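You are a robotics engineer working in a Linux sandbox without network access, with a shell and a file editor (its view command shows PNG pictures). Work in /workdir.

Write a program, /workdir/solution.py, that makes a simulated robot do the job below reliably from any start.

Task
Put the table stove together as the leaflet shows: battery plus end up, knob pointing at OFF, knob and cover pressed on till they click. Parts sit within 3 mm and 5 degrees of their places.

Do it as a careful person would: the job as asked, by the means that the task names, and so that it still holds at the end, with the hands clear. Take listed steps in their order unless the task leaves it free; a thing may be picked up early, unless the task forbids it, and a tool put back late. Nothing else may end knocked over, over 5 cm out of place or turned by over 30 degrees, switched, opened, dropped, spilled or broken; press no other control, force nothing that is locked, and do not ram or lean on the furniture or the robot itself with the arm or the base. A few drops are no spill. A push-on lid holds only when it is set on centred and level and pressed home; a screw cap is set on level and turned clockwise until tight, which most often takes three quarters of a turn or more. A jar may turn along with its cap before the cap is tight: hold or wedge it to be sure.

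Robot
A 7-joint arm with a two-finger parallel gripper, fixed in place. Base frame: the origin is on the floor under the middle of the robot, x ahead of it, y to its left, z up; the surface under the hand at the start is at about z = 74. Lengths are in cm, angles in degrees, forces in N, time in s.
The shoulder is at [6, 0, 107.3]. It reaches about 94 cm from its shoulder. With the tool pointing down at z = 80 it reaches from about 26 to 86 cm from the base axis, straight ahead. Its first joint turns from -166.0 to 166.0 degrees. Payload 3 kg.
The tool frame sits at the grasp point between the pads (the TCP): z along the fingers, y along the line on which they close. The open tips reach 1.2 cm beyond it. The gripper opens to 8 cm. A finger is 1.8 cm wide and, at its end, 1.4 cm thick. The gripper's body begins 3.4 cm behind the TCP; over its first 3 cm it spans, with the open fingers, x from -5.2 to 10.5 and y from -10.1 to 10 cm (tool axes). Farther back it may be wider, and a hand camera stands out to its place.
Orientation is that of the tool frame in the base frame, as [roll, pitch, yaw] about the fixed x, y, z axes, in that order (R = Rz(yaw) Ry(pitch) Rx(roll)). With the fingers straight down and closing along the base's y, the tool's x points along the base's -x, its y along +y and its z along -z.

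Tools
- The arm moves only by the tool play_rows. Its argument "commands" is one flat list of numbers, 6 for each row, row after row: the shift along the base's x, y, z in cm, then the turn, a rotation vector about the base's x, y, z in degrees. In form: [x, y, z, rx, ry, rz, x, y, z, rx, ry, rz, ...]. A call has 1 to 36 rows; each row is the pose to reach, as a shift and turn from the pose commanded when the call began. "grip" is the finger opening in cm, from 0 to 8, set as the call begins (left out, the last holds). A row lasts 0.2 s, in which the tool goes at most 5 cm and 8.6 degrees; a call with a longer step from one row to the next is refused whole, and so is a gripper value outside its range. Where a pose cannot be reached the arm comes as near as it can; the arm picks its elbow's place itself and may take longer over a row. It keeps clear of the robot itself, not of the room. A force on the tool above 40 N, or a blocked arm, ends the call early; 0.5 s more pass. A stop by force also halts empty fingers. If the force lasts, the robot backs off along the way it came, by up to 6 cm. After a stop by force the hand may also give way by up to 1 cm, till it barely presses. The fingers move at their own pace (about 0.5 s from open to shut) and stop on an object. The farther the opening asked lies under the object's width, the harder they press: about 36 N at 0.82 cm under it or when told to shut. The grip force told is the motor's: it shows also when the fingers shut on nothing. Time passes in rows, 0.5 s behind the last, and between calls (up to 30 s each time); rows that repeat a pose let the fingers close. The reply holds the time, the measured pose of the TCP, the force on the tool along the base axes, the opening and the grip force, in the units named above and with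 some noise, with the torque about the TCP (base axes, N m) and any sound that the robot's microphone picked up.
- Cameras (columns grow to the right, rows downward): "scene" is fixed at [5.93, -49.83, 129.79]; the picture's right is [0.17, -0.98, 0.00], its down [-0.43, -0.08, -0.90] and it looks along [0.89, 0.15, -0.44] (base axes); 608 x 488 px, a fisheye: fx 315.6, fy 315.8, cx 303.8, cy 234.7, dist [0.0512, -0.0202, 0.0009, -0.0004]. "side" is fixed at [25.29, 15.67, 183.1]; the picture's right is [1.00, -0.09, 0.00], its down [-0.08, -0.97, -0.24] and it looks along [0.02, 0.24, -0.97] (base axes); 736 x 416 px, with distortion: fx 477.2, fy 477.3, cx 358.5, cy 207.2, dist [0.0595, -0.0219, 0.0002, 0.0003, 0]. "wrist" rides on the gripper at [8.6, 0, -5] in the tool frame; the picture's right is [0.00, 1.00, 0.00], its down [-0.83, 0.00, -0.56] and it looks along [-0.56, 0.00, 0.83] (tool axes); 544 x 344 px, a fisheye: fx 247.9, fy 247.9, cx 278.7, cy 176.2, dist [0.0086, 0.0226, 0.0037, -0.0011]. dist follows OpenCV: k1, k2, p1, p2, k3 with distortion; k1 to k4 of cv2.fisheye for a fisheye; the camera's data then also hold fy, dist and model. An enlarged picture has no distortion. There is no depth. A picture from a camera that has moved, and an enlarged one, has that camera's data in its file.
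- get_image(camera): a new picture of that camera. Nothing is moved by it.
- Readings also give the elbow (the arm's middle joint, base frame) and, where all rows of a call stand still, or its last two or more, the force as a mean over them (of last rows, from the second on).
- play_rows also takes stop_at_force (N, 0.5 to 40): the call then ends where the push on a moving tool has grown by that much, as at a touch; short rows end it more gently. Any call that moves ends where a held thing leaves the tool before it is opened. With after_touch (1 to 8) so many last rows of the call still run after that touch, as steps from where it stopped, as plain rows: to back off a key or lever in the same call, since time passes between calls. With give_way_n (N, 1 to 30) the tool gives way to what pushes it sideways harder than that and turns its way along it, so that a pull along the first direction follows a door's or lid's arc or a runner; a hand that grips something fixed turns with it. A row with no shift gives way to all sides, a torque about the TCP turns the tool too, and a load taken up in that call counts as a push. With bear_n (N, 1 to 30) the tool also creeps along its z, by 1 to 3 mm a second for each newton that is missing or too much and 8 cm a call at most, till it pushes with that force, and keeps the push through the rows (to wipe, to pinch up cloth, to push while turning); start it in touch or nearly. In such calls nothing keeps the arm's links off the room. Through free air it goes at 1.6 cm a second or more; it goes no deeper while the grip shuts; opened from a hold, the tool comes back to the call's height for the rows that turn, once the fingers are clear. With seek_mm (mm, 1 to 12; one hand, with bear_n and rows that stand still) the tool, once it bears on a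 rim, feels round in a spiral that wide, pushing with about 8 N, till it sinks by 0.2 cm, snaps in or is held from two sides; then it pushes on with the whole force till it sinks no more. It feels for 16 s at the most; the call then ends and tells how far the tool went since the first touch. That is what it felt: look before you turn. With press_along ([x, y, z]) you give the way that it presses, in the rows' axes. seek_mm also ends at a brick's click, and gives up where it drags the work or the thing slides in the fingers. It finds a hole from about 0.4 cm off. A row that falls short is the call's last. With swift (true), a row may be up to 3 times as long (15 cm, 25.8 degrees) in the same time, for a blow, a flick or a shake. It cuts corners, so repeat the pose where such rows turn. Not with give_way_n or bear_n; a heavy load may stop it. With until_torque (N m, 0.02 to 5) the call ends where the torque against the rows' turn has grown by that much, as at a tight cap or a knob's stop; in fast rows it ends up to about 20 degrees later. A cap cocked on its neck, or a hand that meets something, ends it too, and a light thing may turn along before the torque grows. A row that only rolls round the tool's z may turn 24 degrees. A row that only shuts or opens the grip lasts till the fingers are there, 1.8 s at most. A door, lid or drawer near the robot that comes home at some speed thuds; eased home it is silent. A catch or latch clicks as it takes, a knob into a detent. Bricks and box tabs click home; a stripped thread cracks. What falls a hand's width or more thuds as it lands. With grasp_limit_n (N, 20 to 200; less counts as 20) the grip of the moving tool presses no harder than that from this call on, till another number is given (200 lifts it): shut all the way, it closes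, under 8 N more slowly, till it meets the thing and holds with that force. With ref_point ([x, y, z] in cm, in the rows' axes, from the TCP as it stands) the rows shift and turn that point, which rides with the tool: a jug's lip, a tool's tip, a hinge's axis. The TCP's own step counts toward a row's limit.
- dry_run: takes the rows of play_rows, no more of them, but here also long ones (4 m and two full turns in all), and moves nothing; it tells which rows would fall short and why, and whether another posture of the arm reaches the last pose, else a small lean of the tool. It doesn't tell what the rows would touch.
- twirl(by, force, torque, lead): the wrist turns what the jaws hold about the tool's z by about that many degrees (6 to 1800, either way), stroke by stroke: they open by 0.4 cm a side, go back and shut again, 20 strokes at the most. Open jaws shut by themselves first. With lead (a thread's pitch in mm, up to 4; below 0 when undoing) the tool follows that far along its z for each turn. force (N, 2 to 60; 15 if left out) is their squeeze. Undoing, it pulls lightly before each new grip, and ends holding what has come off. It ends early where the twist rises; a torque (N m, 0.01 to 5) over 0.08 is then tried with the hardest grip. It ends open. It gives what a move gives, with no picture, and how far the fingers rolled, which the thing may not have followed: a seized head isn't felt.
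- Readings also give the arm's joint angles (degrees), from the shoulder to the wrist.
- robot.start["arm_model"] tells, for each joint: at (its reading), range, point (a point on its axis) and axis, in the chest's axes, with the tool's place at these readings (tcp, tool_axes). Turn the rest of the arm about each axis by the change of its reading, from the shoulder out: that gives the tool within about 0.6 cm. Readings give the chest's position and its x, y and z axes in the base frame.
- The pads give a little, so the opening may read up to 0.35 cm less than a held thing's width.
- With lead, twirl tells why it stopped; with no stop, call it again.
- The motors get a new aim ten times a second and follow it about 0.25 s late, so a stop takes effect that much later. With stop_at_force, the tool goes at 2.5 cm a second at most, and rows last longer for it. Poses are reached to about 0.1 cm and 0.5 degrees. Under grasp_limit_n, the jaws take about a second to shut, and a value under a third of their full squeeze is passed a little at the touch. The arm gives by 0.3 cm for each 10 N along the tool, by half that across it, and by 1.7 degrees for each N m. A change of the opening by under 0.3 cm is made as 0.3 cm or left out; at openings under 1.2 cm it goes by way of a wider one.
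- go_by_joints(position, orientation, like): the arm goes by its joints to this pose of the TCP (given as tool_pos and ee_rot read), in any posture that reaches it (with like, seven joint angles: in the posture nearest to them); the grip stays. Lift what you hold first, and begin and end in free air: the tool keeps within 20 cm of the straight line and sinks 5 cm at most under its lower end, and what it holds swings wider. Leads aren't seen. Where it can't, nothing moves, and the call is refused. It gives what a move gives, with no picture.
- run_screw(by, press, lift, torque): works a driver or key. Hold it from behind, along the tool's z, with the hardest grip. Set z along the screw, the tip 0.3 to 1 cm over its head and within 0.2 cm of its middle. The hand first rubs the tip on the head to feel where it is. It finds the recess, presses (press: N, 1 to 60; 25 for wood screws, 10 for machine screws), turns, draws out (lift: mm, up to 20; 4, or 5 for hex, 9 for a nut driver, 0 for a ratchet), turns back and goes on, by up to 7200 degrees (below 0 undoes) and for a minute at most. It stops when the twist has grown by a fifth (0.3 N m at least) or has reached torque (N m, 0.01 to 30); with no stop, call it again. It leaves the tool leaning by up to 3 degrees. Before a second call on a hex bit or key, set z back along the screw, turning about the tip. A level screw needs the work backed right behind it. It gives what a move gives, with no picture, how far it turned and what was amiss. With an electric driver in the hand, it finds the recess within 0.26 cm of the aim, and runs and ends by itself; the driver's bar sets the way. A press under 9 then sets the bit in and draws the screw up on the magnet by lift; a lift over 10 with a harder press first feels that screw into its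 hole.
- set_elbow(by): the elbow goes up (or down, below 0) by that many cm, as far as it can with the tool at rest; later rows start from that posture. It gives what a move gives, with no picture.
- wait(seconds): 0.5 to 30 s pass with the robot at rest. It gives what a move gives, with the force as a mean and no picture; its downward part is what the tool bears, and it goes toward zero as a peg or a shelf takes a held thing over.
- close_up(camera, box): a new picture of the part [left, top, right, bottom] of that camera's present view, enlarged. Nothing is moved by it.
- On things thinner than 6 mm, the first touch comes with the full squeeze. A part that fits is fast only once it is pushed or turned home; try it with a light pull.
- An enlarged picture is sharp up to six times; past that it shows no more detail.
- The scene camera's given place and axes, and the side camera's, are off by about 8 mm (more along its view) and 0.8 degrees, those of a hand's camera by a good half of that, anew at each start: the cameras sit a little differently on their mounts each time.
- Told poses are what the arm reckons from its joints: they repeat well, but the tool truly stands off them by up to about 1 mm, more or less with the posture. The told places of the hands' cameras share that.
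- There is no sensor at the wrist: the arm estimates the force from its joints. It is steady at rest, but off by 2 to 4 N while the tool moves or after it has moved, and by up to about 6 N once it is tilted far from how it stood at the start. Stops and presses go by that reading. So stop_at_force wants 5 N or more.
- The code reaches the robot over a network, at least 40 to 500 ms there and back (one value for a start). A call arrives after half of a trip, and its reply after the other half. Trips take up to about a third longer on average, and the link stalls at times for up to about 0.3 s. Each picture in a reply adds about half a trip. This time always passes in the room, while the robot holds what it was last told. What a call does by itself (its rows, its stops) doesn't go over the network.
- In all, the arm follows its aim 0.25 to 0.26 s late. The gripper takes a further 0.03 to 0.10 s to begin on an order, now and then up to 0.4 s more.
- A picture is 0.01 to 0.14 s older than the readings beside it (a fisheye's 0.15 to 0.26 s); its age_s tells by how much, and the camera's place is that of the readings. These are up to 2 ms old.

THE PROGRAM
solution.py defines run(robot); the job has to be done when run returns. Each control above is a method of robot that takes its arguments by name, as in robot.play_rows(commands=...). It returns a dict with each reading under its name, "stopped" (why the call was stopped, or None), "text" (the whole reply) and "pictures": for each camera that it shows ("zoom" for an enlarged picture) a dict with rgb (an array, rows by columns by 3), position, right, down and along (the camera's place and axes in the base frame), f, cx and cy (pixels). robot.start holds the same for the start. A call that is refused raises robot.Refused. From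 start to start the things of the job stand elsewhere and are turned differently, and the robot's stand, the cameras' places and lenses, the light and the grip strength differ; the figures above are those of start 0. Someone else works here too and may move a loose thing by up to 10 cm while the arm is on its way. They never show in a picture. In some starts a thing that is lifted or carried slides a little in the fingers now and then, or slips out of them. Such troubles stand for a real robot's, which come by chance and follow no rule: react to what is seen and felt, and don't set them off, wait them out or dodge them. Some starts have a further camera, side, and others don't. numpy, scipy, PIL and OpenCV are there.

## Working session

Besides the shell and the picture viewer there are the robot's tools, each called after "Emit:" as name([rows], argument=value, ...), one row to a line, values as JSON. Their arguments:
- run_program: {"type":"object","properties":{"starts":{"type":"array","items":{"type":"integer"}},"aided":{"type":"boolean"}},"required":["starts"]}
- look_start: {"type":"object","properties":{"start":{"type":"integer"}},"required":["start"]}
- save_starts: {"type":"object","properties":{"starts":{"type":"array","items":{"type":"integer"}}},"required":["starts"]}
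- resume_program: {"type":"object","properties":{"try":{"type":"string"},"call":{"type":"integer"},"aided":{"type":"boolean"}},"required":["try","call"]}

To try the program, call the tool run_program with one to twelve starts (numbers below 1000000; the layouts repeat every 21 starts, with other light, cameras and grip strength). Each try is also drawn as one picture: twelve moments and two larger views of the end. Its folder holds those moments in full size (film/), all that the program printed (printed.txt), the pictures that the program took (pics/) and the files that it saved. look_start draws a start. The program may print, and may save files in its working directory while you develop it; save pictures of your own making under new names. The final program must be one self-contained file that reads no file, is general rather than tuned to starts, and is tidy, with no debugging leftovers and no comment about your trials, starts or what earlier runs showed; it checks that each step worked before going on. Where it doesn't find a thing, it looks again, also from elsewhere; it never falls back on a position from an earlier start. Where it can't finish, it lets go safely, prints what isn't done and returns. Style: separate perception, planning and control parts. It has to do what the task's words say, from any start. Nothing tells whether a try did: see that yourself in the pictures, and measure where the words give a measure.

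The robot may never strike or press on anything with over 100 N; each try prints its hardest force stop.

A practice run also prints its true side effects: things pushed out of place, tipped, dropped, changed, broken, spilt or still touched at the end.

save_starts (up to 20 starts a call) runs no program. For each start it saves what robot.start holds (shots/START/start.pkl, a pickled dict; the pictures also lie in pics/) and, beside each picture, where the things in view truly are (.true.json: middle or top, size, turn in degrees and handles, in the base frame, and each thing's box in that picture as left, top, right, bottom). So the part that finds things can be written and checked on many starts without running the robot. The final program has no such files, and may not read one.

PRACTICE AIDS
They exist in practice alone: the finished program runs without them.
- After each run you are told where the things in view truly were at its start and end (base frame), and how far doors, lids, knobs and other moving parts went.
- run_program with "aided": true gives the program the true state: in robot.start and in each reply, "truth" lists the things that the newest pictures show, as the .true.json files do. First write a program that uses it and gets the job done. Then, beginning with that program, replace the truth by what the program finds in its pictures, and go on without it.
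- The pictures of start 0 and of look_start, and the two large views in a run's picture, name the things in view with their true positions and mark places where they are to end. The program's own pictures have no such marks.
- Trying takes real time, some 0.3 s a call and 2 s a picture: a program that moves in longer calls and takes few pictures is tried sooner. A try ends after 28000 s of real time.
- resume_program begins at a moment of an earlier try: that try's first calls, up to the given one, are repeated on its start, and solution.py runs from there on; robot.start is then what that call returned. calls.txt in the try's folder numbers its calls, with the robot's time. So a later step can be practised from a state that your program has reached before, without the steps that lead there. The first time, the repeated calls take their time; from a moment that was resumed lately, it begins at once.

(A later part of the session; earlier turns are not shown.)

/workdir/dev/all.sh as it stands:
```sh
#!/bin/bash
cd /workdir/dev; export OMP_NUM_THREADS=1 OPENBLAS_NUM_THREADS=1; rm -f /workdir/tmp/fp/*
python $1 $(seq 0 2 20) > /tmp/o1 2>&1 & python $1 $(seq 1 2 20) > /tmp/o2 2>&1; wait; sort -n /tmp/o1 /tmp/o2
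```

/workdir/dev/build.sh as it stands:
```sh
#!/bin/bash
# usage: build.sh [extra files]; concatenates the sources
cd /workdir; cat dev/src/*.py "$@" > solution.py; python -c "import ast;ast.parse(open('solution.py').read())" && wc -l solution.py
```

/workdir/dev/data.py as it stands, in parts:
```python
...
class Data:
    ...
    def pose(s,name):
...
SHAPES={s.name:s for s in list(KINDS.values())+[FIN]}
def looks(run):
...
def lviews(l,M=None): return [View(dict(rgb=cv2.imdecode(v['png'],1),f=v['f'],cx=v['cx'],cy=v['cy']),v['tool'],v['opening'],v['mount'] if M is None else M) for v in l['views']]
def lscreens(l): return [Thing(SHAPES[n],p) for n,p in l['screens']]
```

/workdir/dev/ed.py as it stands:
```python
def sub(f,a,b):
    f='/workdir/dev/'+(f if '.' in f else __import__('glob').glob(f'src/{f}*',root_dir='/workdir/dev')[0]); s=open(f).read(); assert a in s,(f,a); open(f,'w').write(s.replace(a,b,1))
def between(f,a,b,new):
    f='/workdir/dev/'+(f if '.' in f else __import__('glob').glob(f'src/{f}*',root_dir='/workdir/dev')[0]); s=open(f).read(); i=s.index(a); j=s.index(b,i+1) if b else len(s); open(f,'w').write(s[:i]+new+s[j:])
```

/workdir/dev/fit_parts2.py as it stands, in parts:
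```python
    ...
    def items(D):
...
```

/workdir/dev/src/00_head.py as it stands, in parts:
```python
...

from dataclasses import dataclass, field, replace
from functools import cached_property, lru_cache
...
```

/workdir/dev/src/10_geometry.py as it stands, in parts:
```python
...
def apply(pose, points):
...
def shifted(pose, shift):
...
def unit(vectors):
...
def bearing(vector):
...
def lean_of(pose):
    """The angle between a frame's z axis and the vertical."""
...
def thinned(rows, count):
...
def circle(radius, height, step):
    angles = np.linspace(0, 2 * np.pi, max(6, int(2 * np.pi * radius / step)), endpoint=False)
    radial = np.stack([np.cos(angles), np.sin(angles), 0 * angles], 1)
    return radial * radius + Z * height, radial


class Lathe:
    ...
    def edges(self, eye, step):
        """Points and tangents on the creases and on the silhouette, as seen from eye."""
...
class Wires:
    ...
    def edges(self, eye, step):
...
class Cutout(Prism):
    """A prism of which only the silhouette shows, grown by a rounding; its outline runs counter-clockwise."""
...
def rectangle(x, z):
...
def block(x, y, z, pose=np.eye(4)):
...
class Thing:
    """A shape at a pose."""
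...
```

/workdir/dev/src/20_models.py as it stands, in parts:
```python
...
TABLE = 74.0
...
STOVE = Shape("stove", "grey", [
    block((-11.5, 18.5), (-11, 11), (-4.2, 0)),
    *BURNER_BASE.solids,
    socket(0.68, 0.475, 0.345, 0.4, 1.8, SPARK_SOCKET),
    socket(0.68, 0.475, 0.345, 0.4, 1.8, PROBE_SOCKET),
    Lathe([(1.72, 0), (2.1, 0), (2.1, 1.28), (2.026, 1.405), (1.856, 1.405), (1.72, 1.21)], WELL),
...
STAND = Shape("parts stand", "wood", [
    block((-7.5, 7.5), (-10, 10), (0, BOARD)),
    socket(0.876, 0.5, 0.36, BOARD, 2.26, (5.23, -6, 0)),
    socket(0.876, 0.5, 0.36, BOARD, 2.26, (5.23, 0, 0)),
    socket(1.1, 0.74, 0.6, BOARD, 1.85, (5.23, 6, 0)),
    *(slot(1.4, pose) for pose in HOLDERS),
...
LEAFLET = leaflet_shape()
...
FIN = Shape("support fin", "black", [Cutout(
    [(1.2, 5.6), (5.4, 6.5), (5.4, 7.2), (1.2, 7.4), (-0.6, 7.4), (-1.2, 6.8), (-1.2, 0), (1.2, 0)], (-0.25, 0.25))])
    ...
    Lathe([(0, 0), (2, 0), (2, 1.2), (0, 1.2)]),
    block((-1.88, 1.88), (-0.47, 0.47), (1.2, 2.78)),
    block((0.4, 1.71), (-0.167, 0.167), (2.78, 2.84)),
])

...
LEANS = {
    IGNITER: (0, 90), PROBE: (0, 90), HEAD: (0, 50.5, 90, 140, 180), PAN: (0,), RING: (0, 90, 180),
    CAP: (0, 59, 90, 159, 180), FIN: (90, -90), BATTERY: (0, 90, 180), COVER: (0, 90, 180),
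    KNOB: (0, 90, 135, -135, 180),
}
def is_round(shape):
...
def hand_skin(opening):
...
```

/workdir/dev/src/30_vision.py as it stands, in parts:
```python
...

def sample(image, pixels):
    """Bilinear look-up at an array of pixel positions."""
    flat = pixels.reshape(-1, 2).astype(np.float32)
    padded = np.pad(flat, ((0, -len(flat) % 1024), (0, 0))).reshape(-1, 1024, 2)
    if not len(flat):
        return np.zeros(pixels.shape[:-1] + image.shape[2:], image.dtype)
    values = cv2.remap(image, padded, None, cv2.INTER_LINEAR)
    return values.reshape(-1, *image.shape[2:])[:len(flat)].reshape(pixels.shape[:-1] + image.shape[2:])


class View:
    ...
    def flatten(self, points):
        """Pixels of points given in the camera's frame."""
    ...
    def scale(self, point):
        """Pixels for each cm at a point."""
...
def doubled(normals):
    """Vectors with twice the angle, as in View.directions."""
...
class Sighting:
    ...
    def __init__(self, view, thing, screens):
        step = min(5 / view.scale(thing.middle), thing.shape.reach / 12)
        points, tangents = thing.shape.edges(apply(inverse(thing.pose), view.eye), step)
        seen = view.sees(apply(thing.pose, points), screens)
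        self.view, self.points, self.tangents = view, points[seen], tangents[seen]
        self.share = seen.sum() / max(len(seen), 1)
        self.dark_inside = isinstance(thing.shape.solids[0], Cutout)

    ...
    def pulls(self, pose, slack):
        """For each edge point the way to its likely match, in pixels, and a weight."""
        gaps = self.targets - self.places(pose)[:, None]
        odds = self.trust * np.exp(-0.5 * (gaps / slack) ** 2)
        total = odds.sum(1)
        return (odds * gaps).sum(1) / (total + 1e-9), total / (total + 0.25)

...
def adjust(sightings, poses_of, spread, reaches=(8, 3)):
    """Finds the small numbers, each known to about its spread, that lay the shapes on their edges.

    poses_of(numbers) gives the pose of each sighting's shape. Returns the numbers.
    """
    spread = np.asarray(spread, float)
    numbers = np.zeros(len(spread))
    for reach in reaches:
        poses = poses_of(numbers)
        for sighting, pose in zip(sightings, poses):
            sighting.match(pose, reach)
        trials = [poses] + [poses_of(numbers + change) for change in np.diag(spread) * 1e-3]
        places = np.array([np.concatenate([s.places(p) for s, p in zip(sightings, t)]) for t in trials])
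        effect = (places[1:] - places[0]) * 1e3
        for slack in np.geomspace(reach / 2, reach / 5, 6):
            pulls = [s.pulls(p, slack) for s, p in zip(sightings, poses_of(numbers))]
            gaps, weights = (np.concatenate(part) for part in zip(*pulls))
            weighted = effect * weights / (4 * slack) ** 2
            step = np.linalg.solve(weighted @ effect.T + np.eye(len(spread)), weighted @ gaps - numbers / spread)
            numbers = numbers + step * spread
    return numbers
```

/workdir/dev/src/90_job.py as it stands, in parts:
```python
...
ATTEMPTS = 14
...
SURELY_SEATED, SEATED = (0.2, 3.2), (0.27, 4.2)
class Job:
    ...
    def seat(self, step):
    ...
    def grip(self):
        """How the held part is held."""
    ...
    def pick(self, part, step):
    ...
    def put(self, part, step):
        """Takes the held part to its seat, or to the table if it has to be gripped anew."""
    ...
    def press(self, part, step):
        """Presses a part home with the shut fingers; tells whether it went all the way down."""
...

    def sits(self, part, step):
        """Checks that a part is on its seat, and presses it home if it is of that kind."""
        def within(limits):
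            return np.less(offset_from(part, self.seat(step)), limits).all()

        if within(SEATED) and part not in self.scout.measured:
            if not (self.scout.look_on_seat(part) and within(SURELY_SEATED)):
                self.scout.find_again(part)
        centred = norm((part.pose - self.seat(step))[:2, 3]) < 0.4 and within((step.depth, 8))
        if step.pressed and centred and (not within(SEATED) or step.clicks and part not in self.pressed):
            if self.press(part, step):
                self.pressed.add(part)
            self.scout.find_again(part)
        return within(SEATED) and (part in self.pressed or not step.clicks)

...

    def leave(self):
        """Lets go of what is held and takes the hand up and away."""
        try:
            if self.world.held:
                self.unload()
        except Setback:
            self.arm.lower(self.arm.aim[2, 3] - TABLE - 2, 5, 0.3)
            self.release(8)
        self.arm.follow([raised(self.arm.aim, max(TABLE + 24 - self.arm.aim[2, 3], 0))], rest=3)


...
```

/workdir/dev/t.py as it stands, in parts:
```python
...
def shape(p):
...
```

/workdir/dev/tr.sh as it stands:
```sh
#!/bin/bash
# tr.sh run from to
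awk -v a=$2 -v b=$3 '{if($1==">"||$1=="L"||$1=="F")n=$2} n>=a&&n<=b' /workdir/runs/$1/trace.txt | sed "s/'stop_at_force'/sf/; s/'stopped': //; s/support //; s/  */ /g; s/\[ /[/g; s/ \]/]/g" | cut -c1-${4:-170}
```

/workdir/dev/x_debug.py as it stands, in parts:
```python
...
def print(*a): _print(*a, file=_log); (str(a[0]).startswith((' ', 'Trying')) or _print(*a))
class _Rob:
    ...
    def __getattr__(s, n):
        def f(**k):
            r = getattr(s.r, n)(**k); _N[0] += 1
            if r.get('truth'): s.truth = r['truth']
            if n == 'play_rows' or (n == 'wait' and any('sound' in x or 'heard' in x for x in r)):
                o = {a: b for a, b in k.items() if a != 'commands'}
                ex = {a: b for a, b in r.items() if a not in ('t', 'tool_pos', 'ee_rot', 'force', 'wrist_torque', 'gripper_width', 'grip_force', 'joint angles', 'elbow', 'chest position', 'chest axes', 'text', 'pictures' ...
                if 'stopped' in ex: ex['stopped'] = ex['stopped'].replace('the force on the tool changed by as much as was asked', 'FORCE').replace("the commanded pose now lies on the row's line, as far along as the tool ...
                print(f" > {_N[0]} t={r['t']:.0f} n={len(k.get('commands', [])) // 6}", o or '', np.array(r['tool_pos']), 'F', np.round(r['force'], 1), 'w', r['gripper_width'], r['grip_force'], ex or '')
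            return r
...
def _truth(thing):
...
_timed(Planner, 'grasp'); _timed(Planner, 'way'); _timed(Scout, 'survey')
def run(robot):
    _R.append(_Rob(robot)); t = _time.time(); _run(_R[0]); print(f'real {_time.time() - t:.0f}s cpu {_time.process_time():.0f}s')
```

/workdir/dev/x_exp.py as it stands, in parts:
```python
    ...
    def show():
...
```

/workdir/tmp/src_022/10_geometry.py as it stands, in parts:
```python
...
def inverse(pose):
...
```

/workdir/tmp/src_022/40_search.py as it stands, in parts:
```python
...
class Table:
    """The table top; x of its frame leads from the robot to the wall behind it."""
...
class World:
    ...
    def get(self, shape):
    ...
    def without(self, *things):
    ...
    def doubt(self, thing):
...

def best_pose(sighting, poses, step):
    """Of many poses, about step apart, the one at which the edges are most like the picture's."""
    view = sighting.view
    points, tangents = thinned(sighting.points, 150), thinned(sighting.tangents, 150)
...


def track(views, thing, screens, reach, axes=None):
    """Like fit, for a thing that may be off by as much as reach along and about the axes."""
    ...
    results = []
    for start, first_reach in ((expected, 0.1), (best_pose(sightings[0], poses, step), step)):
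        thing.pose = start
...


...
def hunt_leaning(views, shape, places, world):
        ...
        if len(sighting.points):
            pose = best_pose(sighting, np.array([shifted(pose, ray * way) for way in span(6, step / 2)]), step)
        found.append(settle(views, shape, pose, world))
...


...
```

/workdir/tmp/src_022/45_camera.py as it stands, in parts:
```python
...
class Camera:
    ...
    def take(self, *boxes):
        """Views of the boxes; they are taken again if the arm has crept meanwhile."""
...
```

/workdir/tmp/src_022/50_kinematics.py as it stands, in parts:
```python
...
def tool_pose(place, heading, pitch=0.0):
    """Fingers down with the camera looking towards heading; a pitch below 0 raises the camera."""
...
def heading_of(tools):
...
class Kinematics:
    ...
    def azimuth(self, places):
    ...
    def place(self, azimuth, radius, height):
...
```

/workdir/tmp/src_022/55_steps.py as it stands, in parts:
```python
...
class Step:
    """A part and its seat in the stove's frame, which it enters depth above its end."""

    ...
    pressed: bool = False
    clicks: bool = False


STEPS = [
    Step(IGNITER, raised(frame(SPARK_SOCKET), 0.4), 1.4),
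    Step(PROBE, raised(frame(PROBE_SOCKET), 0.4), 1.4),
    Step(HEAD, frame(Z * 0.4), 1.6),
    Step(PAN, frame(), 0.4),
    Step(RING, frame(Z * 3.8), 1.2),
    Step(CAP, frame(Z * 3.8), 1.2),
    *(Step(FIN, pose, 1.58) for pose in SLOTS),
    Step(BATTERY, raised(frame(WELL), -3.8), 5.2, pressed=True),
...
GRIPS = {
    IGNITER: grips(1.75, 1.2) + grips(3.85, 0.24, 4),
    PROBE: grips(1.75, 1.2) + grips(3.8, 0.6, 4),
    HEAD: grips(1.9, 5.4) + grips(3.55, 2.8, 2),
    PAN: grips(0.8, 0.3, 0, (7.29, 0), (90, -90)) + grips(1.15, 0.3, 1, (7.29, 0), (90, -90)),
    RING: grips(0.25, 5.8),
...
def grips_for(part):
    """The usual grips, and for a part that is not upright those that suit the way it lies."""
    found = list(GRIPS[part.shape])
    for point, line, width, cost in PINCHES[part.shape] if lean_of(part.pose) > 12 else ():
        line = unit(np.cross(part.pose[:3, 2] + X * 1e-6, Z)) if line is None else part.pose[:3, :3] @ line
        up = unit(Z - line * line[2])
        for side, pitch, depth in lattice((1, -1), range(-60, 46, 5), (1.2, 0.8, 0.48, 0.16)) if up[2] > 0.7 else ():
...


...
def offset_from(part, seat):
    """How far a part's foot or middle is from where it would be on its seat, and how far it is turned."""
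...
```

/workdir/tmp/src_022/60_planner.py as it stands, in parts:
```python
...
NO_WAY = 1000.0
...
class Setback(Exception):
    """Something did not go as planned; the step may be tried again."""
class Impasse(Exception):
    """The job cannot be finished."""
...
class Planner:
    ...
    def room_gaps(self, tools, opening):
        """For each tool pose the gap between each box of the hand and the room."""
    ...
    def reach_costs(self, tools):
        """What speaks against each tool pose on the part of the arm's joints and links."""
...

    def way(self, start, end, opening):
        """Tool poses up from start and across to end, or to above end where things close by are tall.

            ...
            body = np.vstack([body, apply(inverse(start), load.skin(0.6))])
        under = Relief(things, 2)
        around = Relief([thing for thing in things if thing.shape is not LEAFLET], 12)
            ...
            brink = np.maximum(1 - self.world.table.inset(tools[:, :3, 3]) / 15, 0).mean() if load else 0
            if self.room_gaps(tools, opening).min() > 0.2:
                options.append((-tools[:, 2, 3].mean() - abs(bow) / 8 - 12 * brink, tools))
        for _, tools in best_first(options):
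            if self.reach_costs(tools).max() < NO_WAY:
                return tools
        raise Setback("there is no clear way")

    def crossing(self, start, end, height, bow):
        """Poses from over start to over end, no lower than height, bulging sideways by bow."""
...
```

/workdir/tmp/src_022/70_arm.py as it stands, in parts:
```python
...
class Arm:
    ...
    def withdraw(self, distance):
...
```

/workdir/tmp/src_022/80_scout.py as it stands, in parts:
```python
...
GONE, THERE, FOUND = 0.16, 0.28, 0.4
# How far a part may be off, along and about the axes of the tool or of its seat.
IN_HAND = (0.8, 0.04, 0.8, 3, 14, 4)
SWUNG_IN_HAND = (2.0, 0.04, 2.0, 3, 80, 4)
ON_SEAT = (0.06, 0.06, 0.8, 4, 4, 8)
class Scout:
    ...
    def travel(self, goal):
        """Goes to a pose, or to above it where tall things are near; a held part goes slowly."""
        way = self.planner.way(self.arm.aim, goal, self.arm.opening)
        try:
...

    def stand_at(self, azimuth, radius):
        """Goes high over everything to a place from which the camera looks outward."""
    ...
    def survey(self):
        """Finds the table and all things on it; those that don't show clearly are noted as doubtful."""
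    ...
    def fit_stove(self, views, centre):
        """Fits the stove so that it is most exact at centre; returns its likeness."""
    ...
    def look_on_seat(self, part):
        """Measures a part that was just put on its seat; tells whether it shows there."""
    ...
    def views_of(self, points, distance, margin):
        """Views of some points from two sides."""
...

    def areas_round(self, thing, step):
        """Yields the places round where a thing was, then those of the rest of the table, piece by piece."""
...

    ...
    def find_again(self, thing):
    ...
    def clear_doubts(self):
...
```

```bash
cd /workdir/dev; python - <<'E'
from ed import *
sub('20','block((-1.88, 1.88), (-0.47, 0.47), (1.2, 2.78)),','Cutout(rectangle((-1.8, 1.8), (1.0, 2.6)), (-0.34, 0.34), rounding=0.2),')
sub('20','block((0.4, 1.71), (-0.167, 0.167), (2.78, 2.84)),\n])','block((0.4, 1.71), (-0.16, 0.16), (2.8, 2.84)),\n], [block((-1.9, 1.9), (-0.44, 0.44), (1.2, 2.7))])')
sub('10','max(6, int(2 * np.pi * radius / step))','2 * max(3, int(np.pi * radius / step))')
E
grep "^  F 2[67]" ../runs/023_start9/trace.txt | sed 's/.*{/{/'; ./tr.sh 023_start9 271 360 150 | grep -v fit_stove | grep -v -E "^ > (29[2-9]|30|31[0-2]|33[3-9]|34)"
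```

```text
{'name': 'centre cap', 'centre': [56.8, 12.0, 75.2], 'size': [2.4, 2.4, 2.4], 'yaw': 9.0, 'tilt': 180, 'foot_top_z': [74.0, 76.3]}
{'name': 'centre cap', 'centre': [56.8, 12.0, 75.2], 'size': [2.4, 2.4, 2.4], 'yaw': 9.0, 'tilt': 180, 'foot_top_z': [74.0, 76.3]}
 > 271 t=619 n=13 [56.88 11.76 86.02] F [-1. 0.6 1.] w 7.99 0.0 
 > 272 t=621 n=4 {'grip': 2.85} [56.88 11.76 86.02] F [-1.1 0.6 1.] w 2.81 0.1 
 L 276 look_at centre cap 0.72 [0. 0.01 -0.02] [-0. 0. -0.] err [-0.06 0.03 -0.03] yaw 9.0 tilt 180 180.0
 > 277 t=630 n=22 {sf: 8} [56.92 11.82 76.71] F [-1.8 0.2 0.7] w 2.81 0.2 
 L 279 look_at centre cap 0.80 [0.02 0.01 0.02] [0. 0. 0.] err [-0.07 0.06 -0.02] yaw 9.0 tilt 180 180.0
 > 280 t=634 n=4 {'grip': 0} [56.92 11.82 76.71] F [-1.8 0.4 1.] w 0.96 39.2 
 > 281 t=636 n=7 [56.95 11.83 78.52] F [-1.4 -1.6 0.8] w 0.96 39.5 
 L 285 look_in_hand centre cap 0.59 [0.02 -0.01 -0.02] [0. 0.2 0.1] err [-0.05 0.04 0.02] yaw 9.0 tilt 180 179.9
 > 286 t=652 n=22 {sf: 10} [61.62 0.23 83.67] F [-1.7 0.4 0.2] w 0.96 39.2 
 > 289 t=659 n=22 {sf: 5} [61.66 0.28 79.29] F [-1.8 1.4 0.3] w 0.96 39.4 
 > 290 t=664 n=19 {sf: 5} [61.63 0.27 75.6] F [-0.9 1.7 1.8] w 0.96 39.1 
 > 291 t=665 n=2 [61.64 0.26 75.6] F [-1. 1.7 2.1] w 0.96 39.2 
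 F 301 centre cap 2s 0.50 [63.1 1.4 75.] 59; 0.49 [62.9 1. 75.2] 91; 0.48 [63.4 1.2 75.1] 53; 0.47 [63.4 1.2 75.] 59; {'name': 'centre cap', 'centre':
 F 312 centre cap 1s 0.69 [62.8 1. 75.2] 90; 0.61 [62.8 1. 75.2] 90; 0.59 [62.8 1. 75.2] 90; 0.18 [63.1 1.2 75.3] 50; {'name': 'centre cap', 'centre':
 G centre cap cost 0.8 w 2.4 open 4.2 roll -210 pitch 25 (23.0s)
 > 313 t=738 n=22 [62.46 1.53 82.86] F [0.2 0.7 0.1] w 7.96 0.0 
 > 314 t=742 n=18 [63.51 1.44 83.8] F [0.5 -0.7 0.6] w 7.96 0.0 
 > 315 t=744 n=4 {'grip': 4.2} [63.51 1.43 83.79] F [0.6 -0.6 0.6] w 4.18 0.1 
 L 319 look_at centre cap 0.83 [0.09 0. -0.04] [-0. -0. -0.1] err [0.02 0.07 -0.03] yaw 121.0 tilt 90 90.0
 > 320 t=753 n=20 {sf: 8} [63.58 1.51 75.81] F [0.4 0.7 1.6] w 4.18 0.0 
 L 322 look_at centre cap 0.85 [0.01 -0.01 0.02] [-0.2 -0. -0.4] err [0.01 0.08 -0.06] yaw 121.0 tilt 90 90.0
 > 323 t=758 n=4 {'grip': 0} [63.59 1.51 75.81] F [0.4 0.6 1.6] w 2.26 38.9 
 > 324 t=760 n=7 [63.59 1.48 77.64] F [1. 0.6 0.3] w 2.26 39.1 
 L 330 look_in_hand centre cap 0.76 [0.02 0. 0.] [-0.1 -0.5 -0.2] err [0.02 0.07 -0.04] yaw 121.0 tilt 90 90.5
 > 331 t=787 n=22 {sf: 10} [35.41 34.18 87.95] F [-0.5 -0.6 0.5] w 2.26 39.1 {'out of reach, approached as far as the arm can': 'row 22 (row 22: joint
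 > 332 t=788 n=9 {sf: 10} [35.35 34.32 88.01] F [-0.1 1.3 0.2] w 2.26 39.8 {'out of reach, approached as far as the arm can': 'row 1 (row 1: joint 1 a
Trying again: the arm did not get through (it fell short).
 L 335 look_in_hand centre cap 0.76 [0. -0.01 0.02] [0.2 0.4 0.4] err [-0.02 0.04 0.01] yaw 83.0 tilt 22 21.7
Trying again: the arm did not get through (it fell short).
 L 339 look_in_hand centre cap 0.82 [-0.01 -0.01 0.01] [0.1 0.1 0.2] err [-0.06 -0.03 0.07] yaw 83.0 tilt 21 21.0
Trying again: the arm did not get through (it fell short).
 L 345 look_in_hand centre cap 0.83 [-0. 0. 0.] [-0. 0.1 -0.1] err [-0.02 0.04 -0.01] yaw 82.0 tilt 20 20.3
 L 351 look_in_hand centre cap 0.69 [0. 0. -0.03] [-0. -0.6 -0.1] err [0.02 0. 0.11] yaw 64.0 tilt 0 0.4
 > 352 t=826 n=9 {sf: 8} [26.22 44.88 86.41] F [-0.8 -0.8 1.4] w 2.26 38.5 
 L 357 look_in_hand centre cap 0.74 [-0. -0.01 0.01] [0.2 0.2 0.4] err [-0.02 -0.02 0.12] yaw 64.0 tilt 1 0.6
 > 358 t=833 n=5 {sf: 8} [26.2 44.89 86.39] F [0.2 -0.1 1.1] w 2.26 39.0 
 > 359 t=835 n=8 {sf: 7} [26.19 44.94 85.64] F [-1.2 -1.1 6.9] w 2.26 38.4 
Trying again: the centre cap did not find its seat.
 > 360 t=838 n=7 [26.22 44.88 89.53] F [-1.5 -0.1 0.3] w 2.26 39.0 
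```

```bash
cd /workdir/dev; grep -E "^ > (331|332|336) " ../runs/023_start9/trace.txt | cut -c60-420; sed -n '330,333p' ../runs/023_start9/calls.txt | cut -c1-300; python - <<'E'
from data import *
d=Data(0); print(d.start['arm_model']['range'])
E
grep -h "^  G\|^  T" ../runs/023_*/trace.txt | awk '{t=$NF; gsub(/[()s]/,"",t); if (t+0>4) print}'
```

```text
 F [-0.5 -0.6  0.5] w 2.26 39.1 {'out of reach, approached as far as the arm can': 'row 22 (row 22: joint 1 at its end (1 is at the shoulder); short by 0.8 cm and 2.0 degrees)'}
F [-0.1  1.3  0.2] w 2.26 39.8 {'out of reach, approached as far as the arm can': 'row 1 (row 1: joint 1 at its end (1 is at the shoulder); short by 2.1 cm and 4.0 degrees)'}
 F [-0.1  0.9  0.6] w 2.26 39.8 {'out of reach, approached as far as the arm can': 'row 2 (row 2: joint 1 at its end (1 is at the shoulder); short by 1.3 cm and 1.0 degrees)'}
330 765.4 s wait
331 787.0 s play_rows
332 788.0 s play_rows
333 790.4 s play_rows
[[-164.0, 164.0], [-99.0, 99.0], [-164.0, 164.0], [6.0, 174.0], [-164.0, 164.0], [-33.0, 179.0], [-209.0, 119.0]]
  T survey 42.7s
  T survey 43.0s
  T survey 44.4s
  G support fin cost 3.3 w 6.6 open 8.0 roll 85 pitch -45 (10.4s)
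  T survey 44.3s
  G knob cost 0.4 w 4.0 open 5.8 roll 79 pitch -10 (6.1s)
  G knob cost 0.0 w 4.0 open 5.8 roll -93 pitch -0 (5.3s)
  G knob cost 0.8 w 4.0 open 5.8 roll 72 pitch -20 (5.4s)
  T survey 43.0s
  G support fin cost 3.6 w 1.4 open 3.2 roll -67 pitch -15 (23.4s)
  G support fin cost 5.2 w 6.6 open 8.0 roll -122 pitch -50 (4.1s)
  G knob cost 1.2 w 4.0 open 5.8 roll -103 pitch -30 (4.7s)
  T survey 40.0s
  G centre cap cost 4.6 w 1.05 open 2.9 roll 60 pitch -60 (17.4s)
  G centre cap cost 0.8 w 2.4 open 4.2 roll -210 pitch 25 (23.0s)
```

```bash
cd /workdir/dev; cat > t_all.py <<'E'
from data import *
import collections,sys
np.set_printoptions(precision=2,suppress=True,linewidth=200)
R=collections.defaultdict(list); V='-v' in sys.argv
for d in sorted(glob.glob(f'/workdir/runs/{sys.argv[1]}_*')):
    run=os.path.basename(d)
    for l in looks(run+'/')if 0 else looks(run):
        if l['fn']!='track' or not l['truth']: continue
        tr=l['truth']; S=SHAPES[l['name']]; t=Thing(S,l['before'])
        if norm(t.middle-tr['centre'])>1.5: continue
        r=track(lviews(l),t,lscreens(l),*l['args'])
        e=t.middle-tr['centre']; dy=0 if is_round(S) else (bearing(t.pose[:3,0])-tr['yaw']+45)%90-45; dt=lean_of(t.pose)-tr['tilt']
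        R[l['who'],'round' if is_round(S) else S.name].append((norm(e),abs(dy),abs(dt),r))
        if V and (norm(e)>.3 or abs(dy)>2.5 or abs(dt)>2.5 or r<.4): print(run,l['n'],l['who'],S.name,f"{l['r']:.2f}->{r:.2f}",e,f'{dy:.1f} {dt:.1f} tilt',tr['tilt'])
for k,v in sorted(R.items()): print(*k,len(v),np.r_[np.percentile(v,[50,90,100],axis=0).T[:3].ravel(),np.min(v,0)[3]])
E
python t_all.py 023; python - <<'E'
from ed import *
sub('30','''        self.dark_inside =''','''        self.roughness = len(self.points) / 10 * (MODEL_ERROR * view.scale(thing.middle)) ** 2
        self.dark_inside =''')
sub('30','''        return (odds * gaps).sum(1) / (total + 1e-9), total / (total + 0.25)''','''        return (odds * gaps).sum(1) / (total + 1e-9), total / (total + 0.25) / ((4 * slack) ** 2 + self.roughness)''')
sub('30','effect * weights / (4 * slack) ** 2','effect * weights')
sub('30','''

def sample(''','''
MODEL_ERROR = 0.015


def sample(''')
between('40','def best_pose(','def track(','''def best_pose(sightings, poses, step):
    """Of many poses, about step apart, the one at which the edges are most like the pictures'."""
    unlikeness = np.zeros(len(poses))
    for sighting in sightings:
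        view, points, tangents = sighting.view, thinned(sighting.points, 150), thinned(sighting.tangents, 150)
        directions = cv2.GaussianBlur(view.directions, (0, 0), 0.4 * step * view.scale(poses[0, :3, 3]))
        in_camera = np.float32(view.from_base @ poses).transpose(0, 2, 1)
        here, there = (view.flatten(np.float32(ends) @ in_camera[:, :3, :3] + in_camera[:, 3:, :3])
                       for ends in (points, points + 0.05 * tangents))
        unlikeness += (sample(directions, here) * doubled(unit(there - here))).sum((1, 2))
    return poses[unlikeness.argmin()]


''')
sub('40','best_pose(sightings[0], poses, step)','best_pose(sightings, poses, step)')
sub('40','best_pose(sighting, np','best_pose([sighting], np')
sub('45','best_pose(sighting, poses','best_pose([sighting], poses')
E
echo; python t_all.py 023
```

```text
find_on_seat round 7 [0.1  0.16 0.18 0.   0.   0.   0.42 1.78 3.36 0.6 ]
find_on_seat support fin 2 [0.77 1.29 1.43 0.25 0.31 0.33 1.85 2.08 2.14 0.46]
look_at knob 11 [0.06 0.12 0.16 0.48 1.2  1.8  0.01 0.02 0.02 0.8 ]
look_at round 103 [0.09 0.16 0.33 0.   0.   0.   0.01 0.04 0.56 0.56]
look_at support fin 54 [0.09 0.2  1.67 0.34 0.67 2.   0.01 1.41 7.55 0.49]
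look_in_hand knob 15 [0.1  0.15 0.18 0.53 1.05 1.14 0.2  0.28 0.31 0.64]
look_in_hand round 163 [0.09 0.19 0.28 0.   0.   0.   0.22 0.61 3.09 0.51]
look_in_hand support fin 90 [ 0.16  0.37  0.83  0.64  3.82 13.15  0.45  1.73  7.53  0.56]
look_on_seat knob 5 [0.12 0.17 0.19 0.6  0.73 0.75 0.13 0.36 0.38 0.76]
look_on_seat round 47 [0.09 0.19 0.25 0.   0.   0.   0.17 0.51 1.97 0.59]
look_on_seat support fin 23 [ 0.14  0.35  0.49  0.42  0.95  3.38  0.46  2.96 28.56  0.67]

find_on_seat round 7 [0.1  0.16 0.17 0.   0.   0.   0.75 2.08 3.8  0.59]
find_on_seat support fin 2 [0.08 0.1  0.11 0.24 0.28 0.29 0.89 1.49 1.64 0.73]
look_at knob 11 [0.05 0.12 0.17 0.71 1.32 2.29 0.01 0.01 0.01 0.8 ]
look_at round 103 [0.08 0.17 0.35 0.   0.   0.   0.01 0.03 0.57 0.55]
look_at support fin 54 [0.08 0.2  1.67 0.33 0.75 1.91 0.01 1.41 7.55 0.51]
look_in_hand knob 15 [0.1  0.15 0.18 0.43 1.05 1.55 0.19 0.39 0.41 0.64]
look_in_hand round 163 [0.09 0.19 0.25 0.   0.   0.   0.21 0.55 2.65 0.51]
look_in_hand support fin 90 [ 0.15  0.38  0.8   0.74  4.31 13.43  0.43  2.36  7.55  0.56]
look_on_seat knob 5 [0.12 0.16 0.17 0.53 1.29 1.65 0.32 0.65 0.8  0.76]
look_on_seat round 47 [0.1  0.19 0.27 0.   0.   0.   0.33 0.88 2.3  0.52]
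look_on_seat support fin 23 [ 0.13  0.34  0.49  0.41  1.09  3.84  0.48  2.84 28.58  0.67]
```

```bash
cd /workdir/dev; python - <<'E'
from ed import *
sub('30','''        self.roughness = len(self.points) / 10 * (MODEL_ERROR * view.scale(thing.middle)) ** 2
''','')
sub('30',' / ((4 * slack) ** 2 + self.roughness)','')
sub('30','effect * weights\n','effect * weights / (4 * slack) ** 2\n')
sub('30','\nMODEL_ERROR = 0.015\n','')
# level approach to a slightly tipped part
sub('55','''    found = list(GRIPS[part.shape])
''','''    found = list(GRIPS[part.shape])
    if not is_round(part.shape) and lean_of(part.pose) <= 12:
        found = [replace(grip, slant=np.degrees(np.arcsin((part.pose @ grip.tool)[2, 1]))) for grip in found]
''')
sub('80','IN_HAND = (0.8, 0.04, 0.8, 3, 14, 4)','IN_HAND = (0.8, 0.04, 0.8, 7, 14, 7)')
between('60','    def way(self','''        under = Relief''','''    def route(self, start, end, opening):
        """The way to end, if need be by way of places where the hand has room to turn."""
        body = hand_skin(round(opening, 1))
        if self.world.held:
            body = np.vstack([body, apply(inverse(start), self.world.held.skin(0.6))])
        above = [tool_pose(self.kinematics.place(self.kinematics.azimuth(pose[:3, 3]), 46, TABLE + 25), heading_of(pose))
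                 for pose in (start, end)]
        for stops in ([start, end], [start, *above, end]):
            legs = [self.way(*ends, body, opening) for ends in zip(stops, stops[1:])]
            if all(leg is not None for leg in legs):
                return np.concatenate(legs)
        raise Setback("there is no clear way")

    def way(self, start, end, body, opening):
        """Tool poses up from start and across to end, or to above end where things close by are tall.

        A part is carried low and away from the table's edges. The empty hand, which goes fast,
        stays over everything that someone might have pushed into its way.
        """
        load = self.world.held
        things = self.world.without(load)
''')
sub('60','''            if self.reach_costs(tools).max() < NO_WAY:
                return tools
        raise Setback("there is no clear way")

    def crossing''','''            if self.reach_costs(tools[1:]).max() < NO_WAY:
                return tools
        return None

    def crossing''')
sub('60','if self.room_gaps(tools, opening).min() > 0.2:','if self.room_gaps(tools[1:], opening).min() > 0.2:')
sub('80','self.planner.way(','self.planner.route(')
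between('90','    def sits(self','    def leave(','''    def within(self, limits, part, step):
        return np.less(offset_from(part, self.seat(step)), limits).all()

    def sits(self, part, step):
        """Checks that a part is on its seat, and presses it home if it is of that kind."""
        if self.within(SEATED, part, step) and part not in self.scout.measured:
            if step.topples or not (self.scout.look_on_seat(part) and self.within(SURELY_SEATED, part, step)):
                self.scout.find_again(part)
        centred = norm((part.pose - self.seat(step))[:2, 3]) < 0.4 and self.within((step.depth, 8), part, step)
        if step.pressed and centred and not self.is_home(part, step):
            if self.press(part, step):
                self.pressed.add(part)
            self.scout.find_again(part)
        return self.is_home(part, step)

    def is_home(self, part, step):
        return self.within(SEATED, part, step) and (part in self.pressed or not step.clicks)

    def complete(self, step, part):
        """Works on one step till its part is seen to sit on its seat; tells whether that went smoothly."""
        self.planner.shunned.clear()
        smooth = True
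        for _ in range(ATTEMPTS):
            try:
                self.scout.clear_doubts()
                if not self.world.held:
                    if self.sits(part, step):
                        self.fitted[step] = part
                        return smooth
                    self.pick(part, step)
                self.scout.measured.discard(part)
                self.put(part, step)
            except Setback as setback:
                print(f"Trying again: {setback}.")
                smooth = False
                with suppress(Setback):
                    self.arm.withdraw(4)
        raise Impasse(f"the {part.shape.name} could not be fitted")

    def review(self):
        """Looks again at the fitted parts that a knock can topple, and sets them right if need be."""
        standing = {step: part for step, part in self.fitted.items() if step.topples}
        seen = self.scout.look_over(list(standing.values())) if standing else []
        for step, part in standing.items():
            if not (part in seen and self.within(SURELY_SEATED, part, step)):
                self.world.doubt(self.fitted.pop(step))
                self.complete(step, part)

    def assemble(self):
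        self.scout.survey()
        for step in STEPS:
            spare = self.world.without(*self.fitted.values())
            smooth = self.complete(step, next(thing for thing in spare if thing.shape is step.shape))
            if not smooth or step is STEPS[-1]:
                self.review()

''')
sub('00','from dataclasses','from contextlib import suppress\nfrom dataclasses')
sub('55','''    clicks: bool = False
''','''    clicks: bool = False
    topples: bool = False
''')
sub('55','Step(FIN, pose, 1.58)','Step(FIN, pose, 1.58, topples=True)')
sub('80','''    def areas_round(''','''    def look_over(self, parts):
        """Measures several parts on the stove in the same views; returns those that show."""
        skin = np.vstack([part.skin(1.0) for part in parts])
        try:
            views = self.views_of(skin, 26, 1.0)
        except Setback:
            return []
        self.fit_stove(views, skin.mean(0))
        return [part for part in parts if track(views, part, self.world.without(part), ON_SEAT) > FOUND]

    def areas_round(''')
# dev: joints, states, resume, drops
sub('x_debug.py','''        def f(**k):
''','''        def f(**k):
            _save()
''')
sub('x_debug.py',"r['grip_force'], ex or '')","r['grip_force'], ex or '', *(('J', np.round(r['joint angles']).astype(int)) if abs(r['joint angles'][2]) > 25 else ()))")
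between('x_debug.py','def run(robot):',None,'''_J = []; _RESUME = None; _DROPS = {}
def _save():
    if not _J or not _J[0].world.table or len(_J[0].world.things) < 16: return
    j = _J[0]; w = j.world; ix = w.things.index
    with open('states.pkl', 'ab') as f: _pickle.dump(dict(n=_N[0], mount=j.scout.camera.mount, cam=(j.scout.camera.focal, j.scout.camera.centre, j.scout.camera.size), table=(w.table.pose, w.table.half), things=[(t.shape.name, t.pose) for t in w.things], doubtful=[ix(t) for t in w.doubtful], held=w.held and ix(w.held),
        fitted={STEPS.index(s): ix(p) for s, p in j.fitted.items()}, pressed=[ix(p) for p in j.pressed], measured=[ix(p) for p in j.scout.measured], aim=j.arm.aim, opening=j.arm.opening), f)
_assemble = Job.assemble
def assemble(j):
    _J.append(j)
    if _RESUME:
        with open(f'/workdir/runs/{_RESUME[0]}/states.pkl', 'rb') as f:
            while (s := _pickle.load(f))['n'] != _RESUME[1]: pass
        names = {x.name: x for x in [STOVE, STAND, LEAFLET, *LEANS]}; w = j.world; _N[0] = s['n']
        w.table = Table(*s['table']); T = w.things = [Thing(names[n], p) for n, p in s['things']]; w.doubtful = [T[i] for i in s['doubtful']]; w.held = s['held'] and T[s['held']]
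        j.fitted = {STEPS[a]: T[b] for a, b in s['fitted'].items()}; j.pressed = {T[i] for i in s['pressed']}; j.scout.measured = {T[i] for i in s['measured']}; j.arm.aim = s['aim']; j.scout.camera.mount = s['mount']
        j.scout.survey = lambda: None; c = j.complete; j.complete = lambda step, part: step in j.fitted or c(step, part)
        for step in STEPS:
            if step not in j.fitted and (not c(step, next(t for t in w.without(*j.fitted.values()) if t.shape is step.shape)) or step is STEPS[-1]): j.review()
            if len(j.fitted) >= len(s['fitted']) + _RESUME[2]: break
    else: _assemble(j)
Job.assemble = assemble
def _verdict():
    j = _J[0]; r = _R[0]
    if not r.truth: return
    st = j.world.get(STOVE); j.scout.stand_at(j.planner.kinematics.azimuth(st.middle), 40); j.scout.camera.take(j.scout.camera.whole)
    t = next(t for t in r.truth if t['name'] == 'table stove'); bad = []; worst = 0
    P = shifted(st.pose, (t['centre'] - apply(st.pose, (3.5, 1.3, -1.5))))
    for step in STEPS:
        mid, tr = _truth(Thing(step.shape, P @ step.seat))
        if not tr: bad.append(step.shape.name + '?'); continue
        d = norm(mid - tr['centre']); a = max(tr['tilt'], 0 if is_round(step.shape) else abs((bearing((P @ step.seat)[:3, 0]) - tr['yaw'] + 45) % 90 - 45))
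        if d > .24 or a > 2.5: bad.append(f'{step.shape.name} {d:.2f} {a:.0f}')
    print('VERDICT', bad or 'ok')
def run(robot):
    _R.append(_Rob(robot)); t = _time.time(); _run(_R[0]); _verdict(); print(f'real {_time.time() - t:.0f}s cpu {_time.process_time():.0f}s')
''')
E
./build.sh dev/x_debug.py; ./all.sh t_plan.py | cut -c1-150 | tail -25
```

```text
2257 solution.py
                                                                ~~~~~^^^^^^^^^^^^^^^^^^^^^^^
                                                                ~~~~~^^^^^^^^^^^^^^^^^^^^^^^
    g,part.pose,op=P.grasp(part,st); T=part.pose@g.approach; w1=P.way(at,raised(T,HOVER),op); L=P.landing(part,g,st); W.held=part; part.pose=raised(pa
    g,part.pose,op=P.grasp(part,st); T=part.pose@g.approach; w1=P.way(at,raised(T,HOVER),op); L=P.landing(part,g,st); W.held=part; part.pose=raised(pa
  File "/workdir/dev/t_plan.py", line 13, in <module>
  File "/workdir/dev/t_plan.py", line 13, in <module>
Traceback (most recent call last):
Traceback (most recent call last):
TypeError: Planner.way() missing 1 required positional argument: 'opening'
TypeError: Planner.way() missing 1 required positional argument: 'opening'
```

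```bash
cd /workdir/dev; sed -i 's/P\.way(/P.route(/g' t_plan.py; cat t_plan.py; ./all.sh t_plan.py | cut -c1-110 | tail -22; ./all.sh t_hunt.py | cut -c1-160
```

```text
from data import *
def world_of(D):
    W=World(); W.table=find_table(D.views('wide'),np.array([6.,0,0]))
    W.things=[Thing(k,D.pose(n)) for n,k in KINDS.items()]; W.things+=[Thing(FIN,W.get(STAND).pose@h) for h in HOLDERS]
    return W,Planner(Kinematics(D.start),W)
def pitch(T): return np.degrees(np.arctan2(-T[2,0],-T[2,2]))
if __name__=='__main__':
  for i in map(int,sys.argv[1:]):
    D=Data(i); W,P=world_of(D); used=[]; o=f'{i:2d}'; t0=time.time(); at=tool_pose(P.kinematics.place(P.kinematics.azimuth(W.get(STOVE).middle),36,112),0)
    for st in STEPS:
        part=next(t for t in W.things if t.shape is st.shape and t not in used); used.append(part)
        try:
            g,part.pose,op=P.grasp(part,st); T=part.pose@g.approach; w1=P.route(at,raised(T,HOVER),op); L=P.landing(part,g,st); W.held=part; part.pose=raised(part.pose,1.8)
            w=P.route(raised(T,1.8),raised(L.pose@g.tool,st.depth+1.8),g.width); (len(sys.argv)==2 and print(st.shape.name,(w[:,2,3]-T[2,3]).round().astype(int))); at=raised(L.pose@g.tool,8)
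            if g.cost>.9 or op-g.width<1.3 or L.short>(.7 if st.shape is BATTERY else 0) or not L.on_seat or w[-1][2,3]>98 or w1[-1][2,3]>96: o+=f' {st.shape.name.split()[-1]}(c{g.cost:.1f} p{pitch(T):.0f}/{g.slant:.0f} play{(op-g.width)/2:.1f} s{L.short} {"" if L.on_seat else "PARK"} h{w1[-1][2,3]:.0f}/{w[-1][2,3]:.0f})'
        except Setback as e: o+=f' !!{st.shape.name}: {e}'
        part.pose=W.get(STOVE).pose@st.seat; W.held=None
    print(o,f'{time.time()-t0:.0f}s',flush=True)
 0 18s
 1 ring(c1.2 p-30/0 play0.9 s0.0  h84/88) 17s
 2 20s
 3 cap(c0.4 p-10/0 play0.2 s0.0  h87/89) 21s
 4 18s
 5 probe(c4.8 p20/0 play0.9 s0.0  h87/88) 19s
 6 17s
 7 18s
 8 knob(c1.2 p-30/0 play0.9 s0.0  h84/84) 17s
 9 probe(c4.0 p-0/0 play0.9 s0.0  h88/88) 18s
10 14s
11 13s
12 cap(c1.2 p-30/0 play0.9 s0.0  h85/89) 12s
13 probe(c4.8 p-20/0 play0.5 s0.0  h88/88) 15s
14 12s
15 12s
16 !!igniter: there is no room to take the igniter 17s
17 13s
18 15s
19 battery(c1.6 p-40/0 play0.9 s0.7  h88/88) 13s
20 12s
 0 sto 83/3 sta 66/25 (6s) lea 75/56 (3s) pan 90/57 (3s) rin 86/0 bat 84/30 cap 92/16 cov 96/23 kno 86/25 (8s) hea 81/15 pro 72/16 ign 47/16  31s
 1 sto 68/4 sta 66/22 (6s) lea 55/32 (3s) pan 85/48 (3s) rin 81/15 bat 80/11 cap 86/11 cov 79/24 kno 72/15 (7s) hea 80/23 (2s) pro 71/12 ign 63/25  30s
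 2 sto 80/18 sta 65/27 (4s) lea 74/56 (3s) pan 87/49 (3s) rin 88/23 bat 85/30 cap 82/20 cov 91/22 kno 84/23 (7s) hea 82/14 pro 70/23 ign 38/19  27s
 3 sto 81/16 sta 66/27 (5s) lea 73/57 (3s) pan 90/41 (3s) rin 91/10 bat 84/15 cap 82/22 cov 92/24 kno 78/21 (6s) hea 84/13 pro 61/11 ign 63/15 (2s)  28s
 4 sto 73/0 sta 55/29 (5s) lea 58/44 (3s) pan 82/47 (3s) rin 77/0 bat 80/14 cap 75/18 cov 86/22 kno 77/19 (7s) hea 68/16 pro 67/15 ign 32/13  28s
 5 sto 76/22 sta 63/21 (5s) lea 68/50 (3s) pan 87/12 (3s) rin 85/8 bat 68/12 cap 72/11 cov 78/42 kno 81/25 (7s) hea 82/20 (2s) pro 63/19 ign 43/31  28s
 6 sto 76/18 sta 63/24 (5s) lea 70/40 (3s) pan 87/46 (3s) rin 83/4 bat 83/17 cap 77/20 cov 89/42 kno 78/31 (7s) hea 79/27 pro 72/10 ign 38/20  28s
 7 sto 81/13 sta 60/25 (5s) lea 71/47 (3s) pan 89/37 (3s) rin 82/18 bat 69/9 cap 82/24 cov 80/37 kno 79/36 (6s) hea 76/16 pro 61/11 ign 36/17  28s
 8 sto 82/22 sta 64/36 (4s) lea 74/44 (3s) pan 92/49 (3s) rin 88/28 bat 81/13 cap 91/25 cov 91/51 kno 82/43 (6s) hea 80/13 pro 69/22 ign 52/15  25s
 9 sto 81/15 sta 63/16 (3s) lea 68/50 (3s) pan 86/45 (2s) rin 87/4 bat 83/17 cap 89/19 cov 90/23 kno 81/27 (6s) hea 76/18 pro 46/23 ign 39/21  24s
10 sto 80/4 sta 61/17 (4s) lea 73/48 (3s) pan 89/16 (2s) rin 91/18 bat 81/16 cap 73/19 cov 89/34 kno 89/25 (6s) hea 78/15 pro 60/29 ign 45/27  25s
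11 sto 74/13 sta 63/22 (5s) lea 64/50 (3s) pan 86/6 (2s) rin 89/0 bat 78/13 cap 81/10 cov 89/47 kno 79/39 (6s) hea 74/16 pro 61/10 ign 43/17  26s
12 sto 77/0 sta 60/22 (5s) lea 67/47 (3s) pan 89/12 (3s) rin 84/14 bat 86/13 cap 82/11 cov 89/49 kno 80/46 (5s) hea 78/15 pro 66/9 ign 47/27  25s
13 sto 72/4 sta 59/12 (5s) lea 68/44 (3s) pan 86/49 (3s) rin 89/8 bat 84/18 cap 78/16 cov 87/42 kno 76/29 (6s) hea 74/16 pro 58/21 ign 41/20  26s
14 sto 78/19 sta 63/19 (5s) lea 69/49 (3s) pan 91/47 (3s) rin 84/22 bat 72/3 cap 78/23 cov 86/51 kno 84/45 (6s) hea 74/22 pro 69/11 ign 58/15  26s
15 sto 80/17 sta 64/18 (5s) lea 68/48 (3s) pan 90/52 (2s) rin 84/5 bat 74/0 cap 84/29 cov 94/49 kno 85/46 (7s) hea 78/31 pro 61/18 ign 51/28  27s
16 sto 79/21 sta 63/18 (4s) lea 70/54 (3s) pan 90/13 (2s) rin 88/9 bat 83/15 cap 90/19 cov 80/26 kno 79/22 (5s) hea 82/16 pro 61/22 ign 44/24  23s
17 sto 77/13 sta 59/23 (4s) lea 66/37 (3s) pan 85/34 (3s) rin 88/21 bat 80/16 cap 90/17 cov 88/32 kno 82/14 (6s) hea 75/18 pro 56/15 ign 35/26  26s
18 sto 82/19 sta 65/23 (4s) lea 72/50 (3s) pan 89/58 (3s) rin 87/0 bat 84/23 cap 87/13 cov 90/22 kno 87/25 (5s) hea 79/17 pro 66/15 ign 59/25  23s
19 sto 77/18 sta 65/22 (4s) lea 68/50 (3s) pan 86/51 (3s) rin 83/0 bat 73/21 cap 71/26 cov 83/50 kno 83/41 (7s) hea 61/22 pro 69/15 ign 58/21  25s
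20 sto 81/12 sta 66/23 (5s) lea 73/61 (3s) pan 89/15 (3s) rin 86/23 bat 72/11 cap 87/17 cov 90/33 kno 82/28 (6s) hea 77/16 pro 72/10 ign 45/15  26s
```

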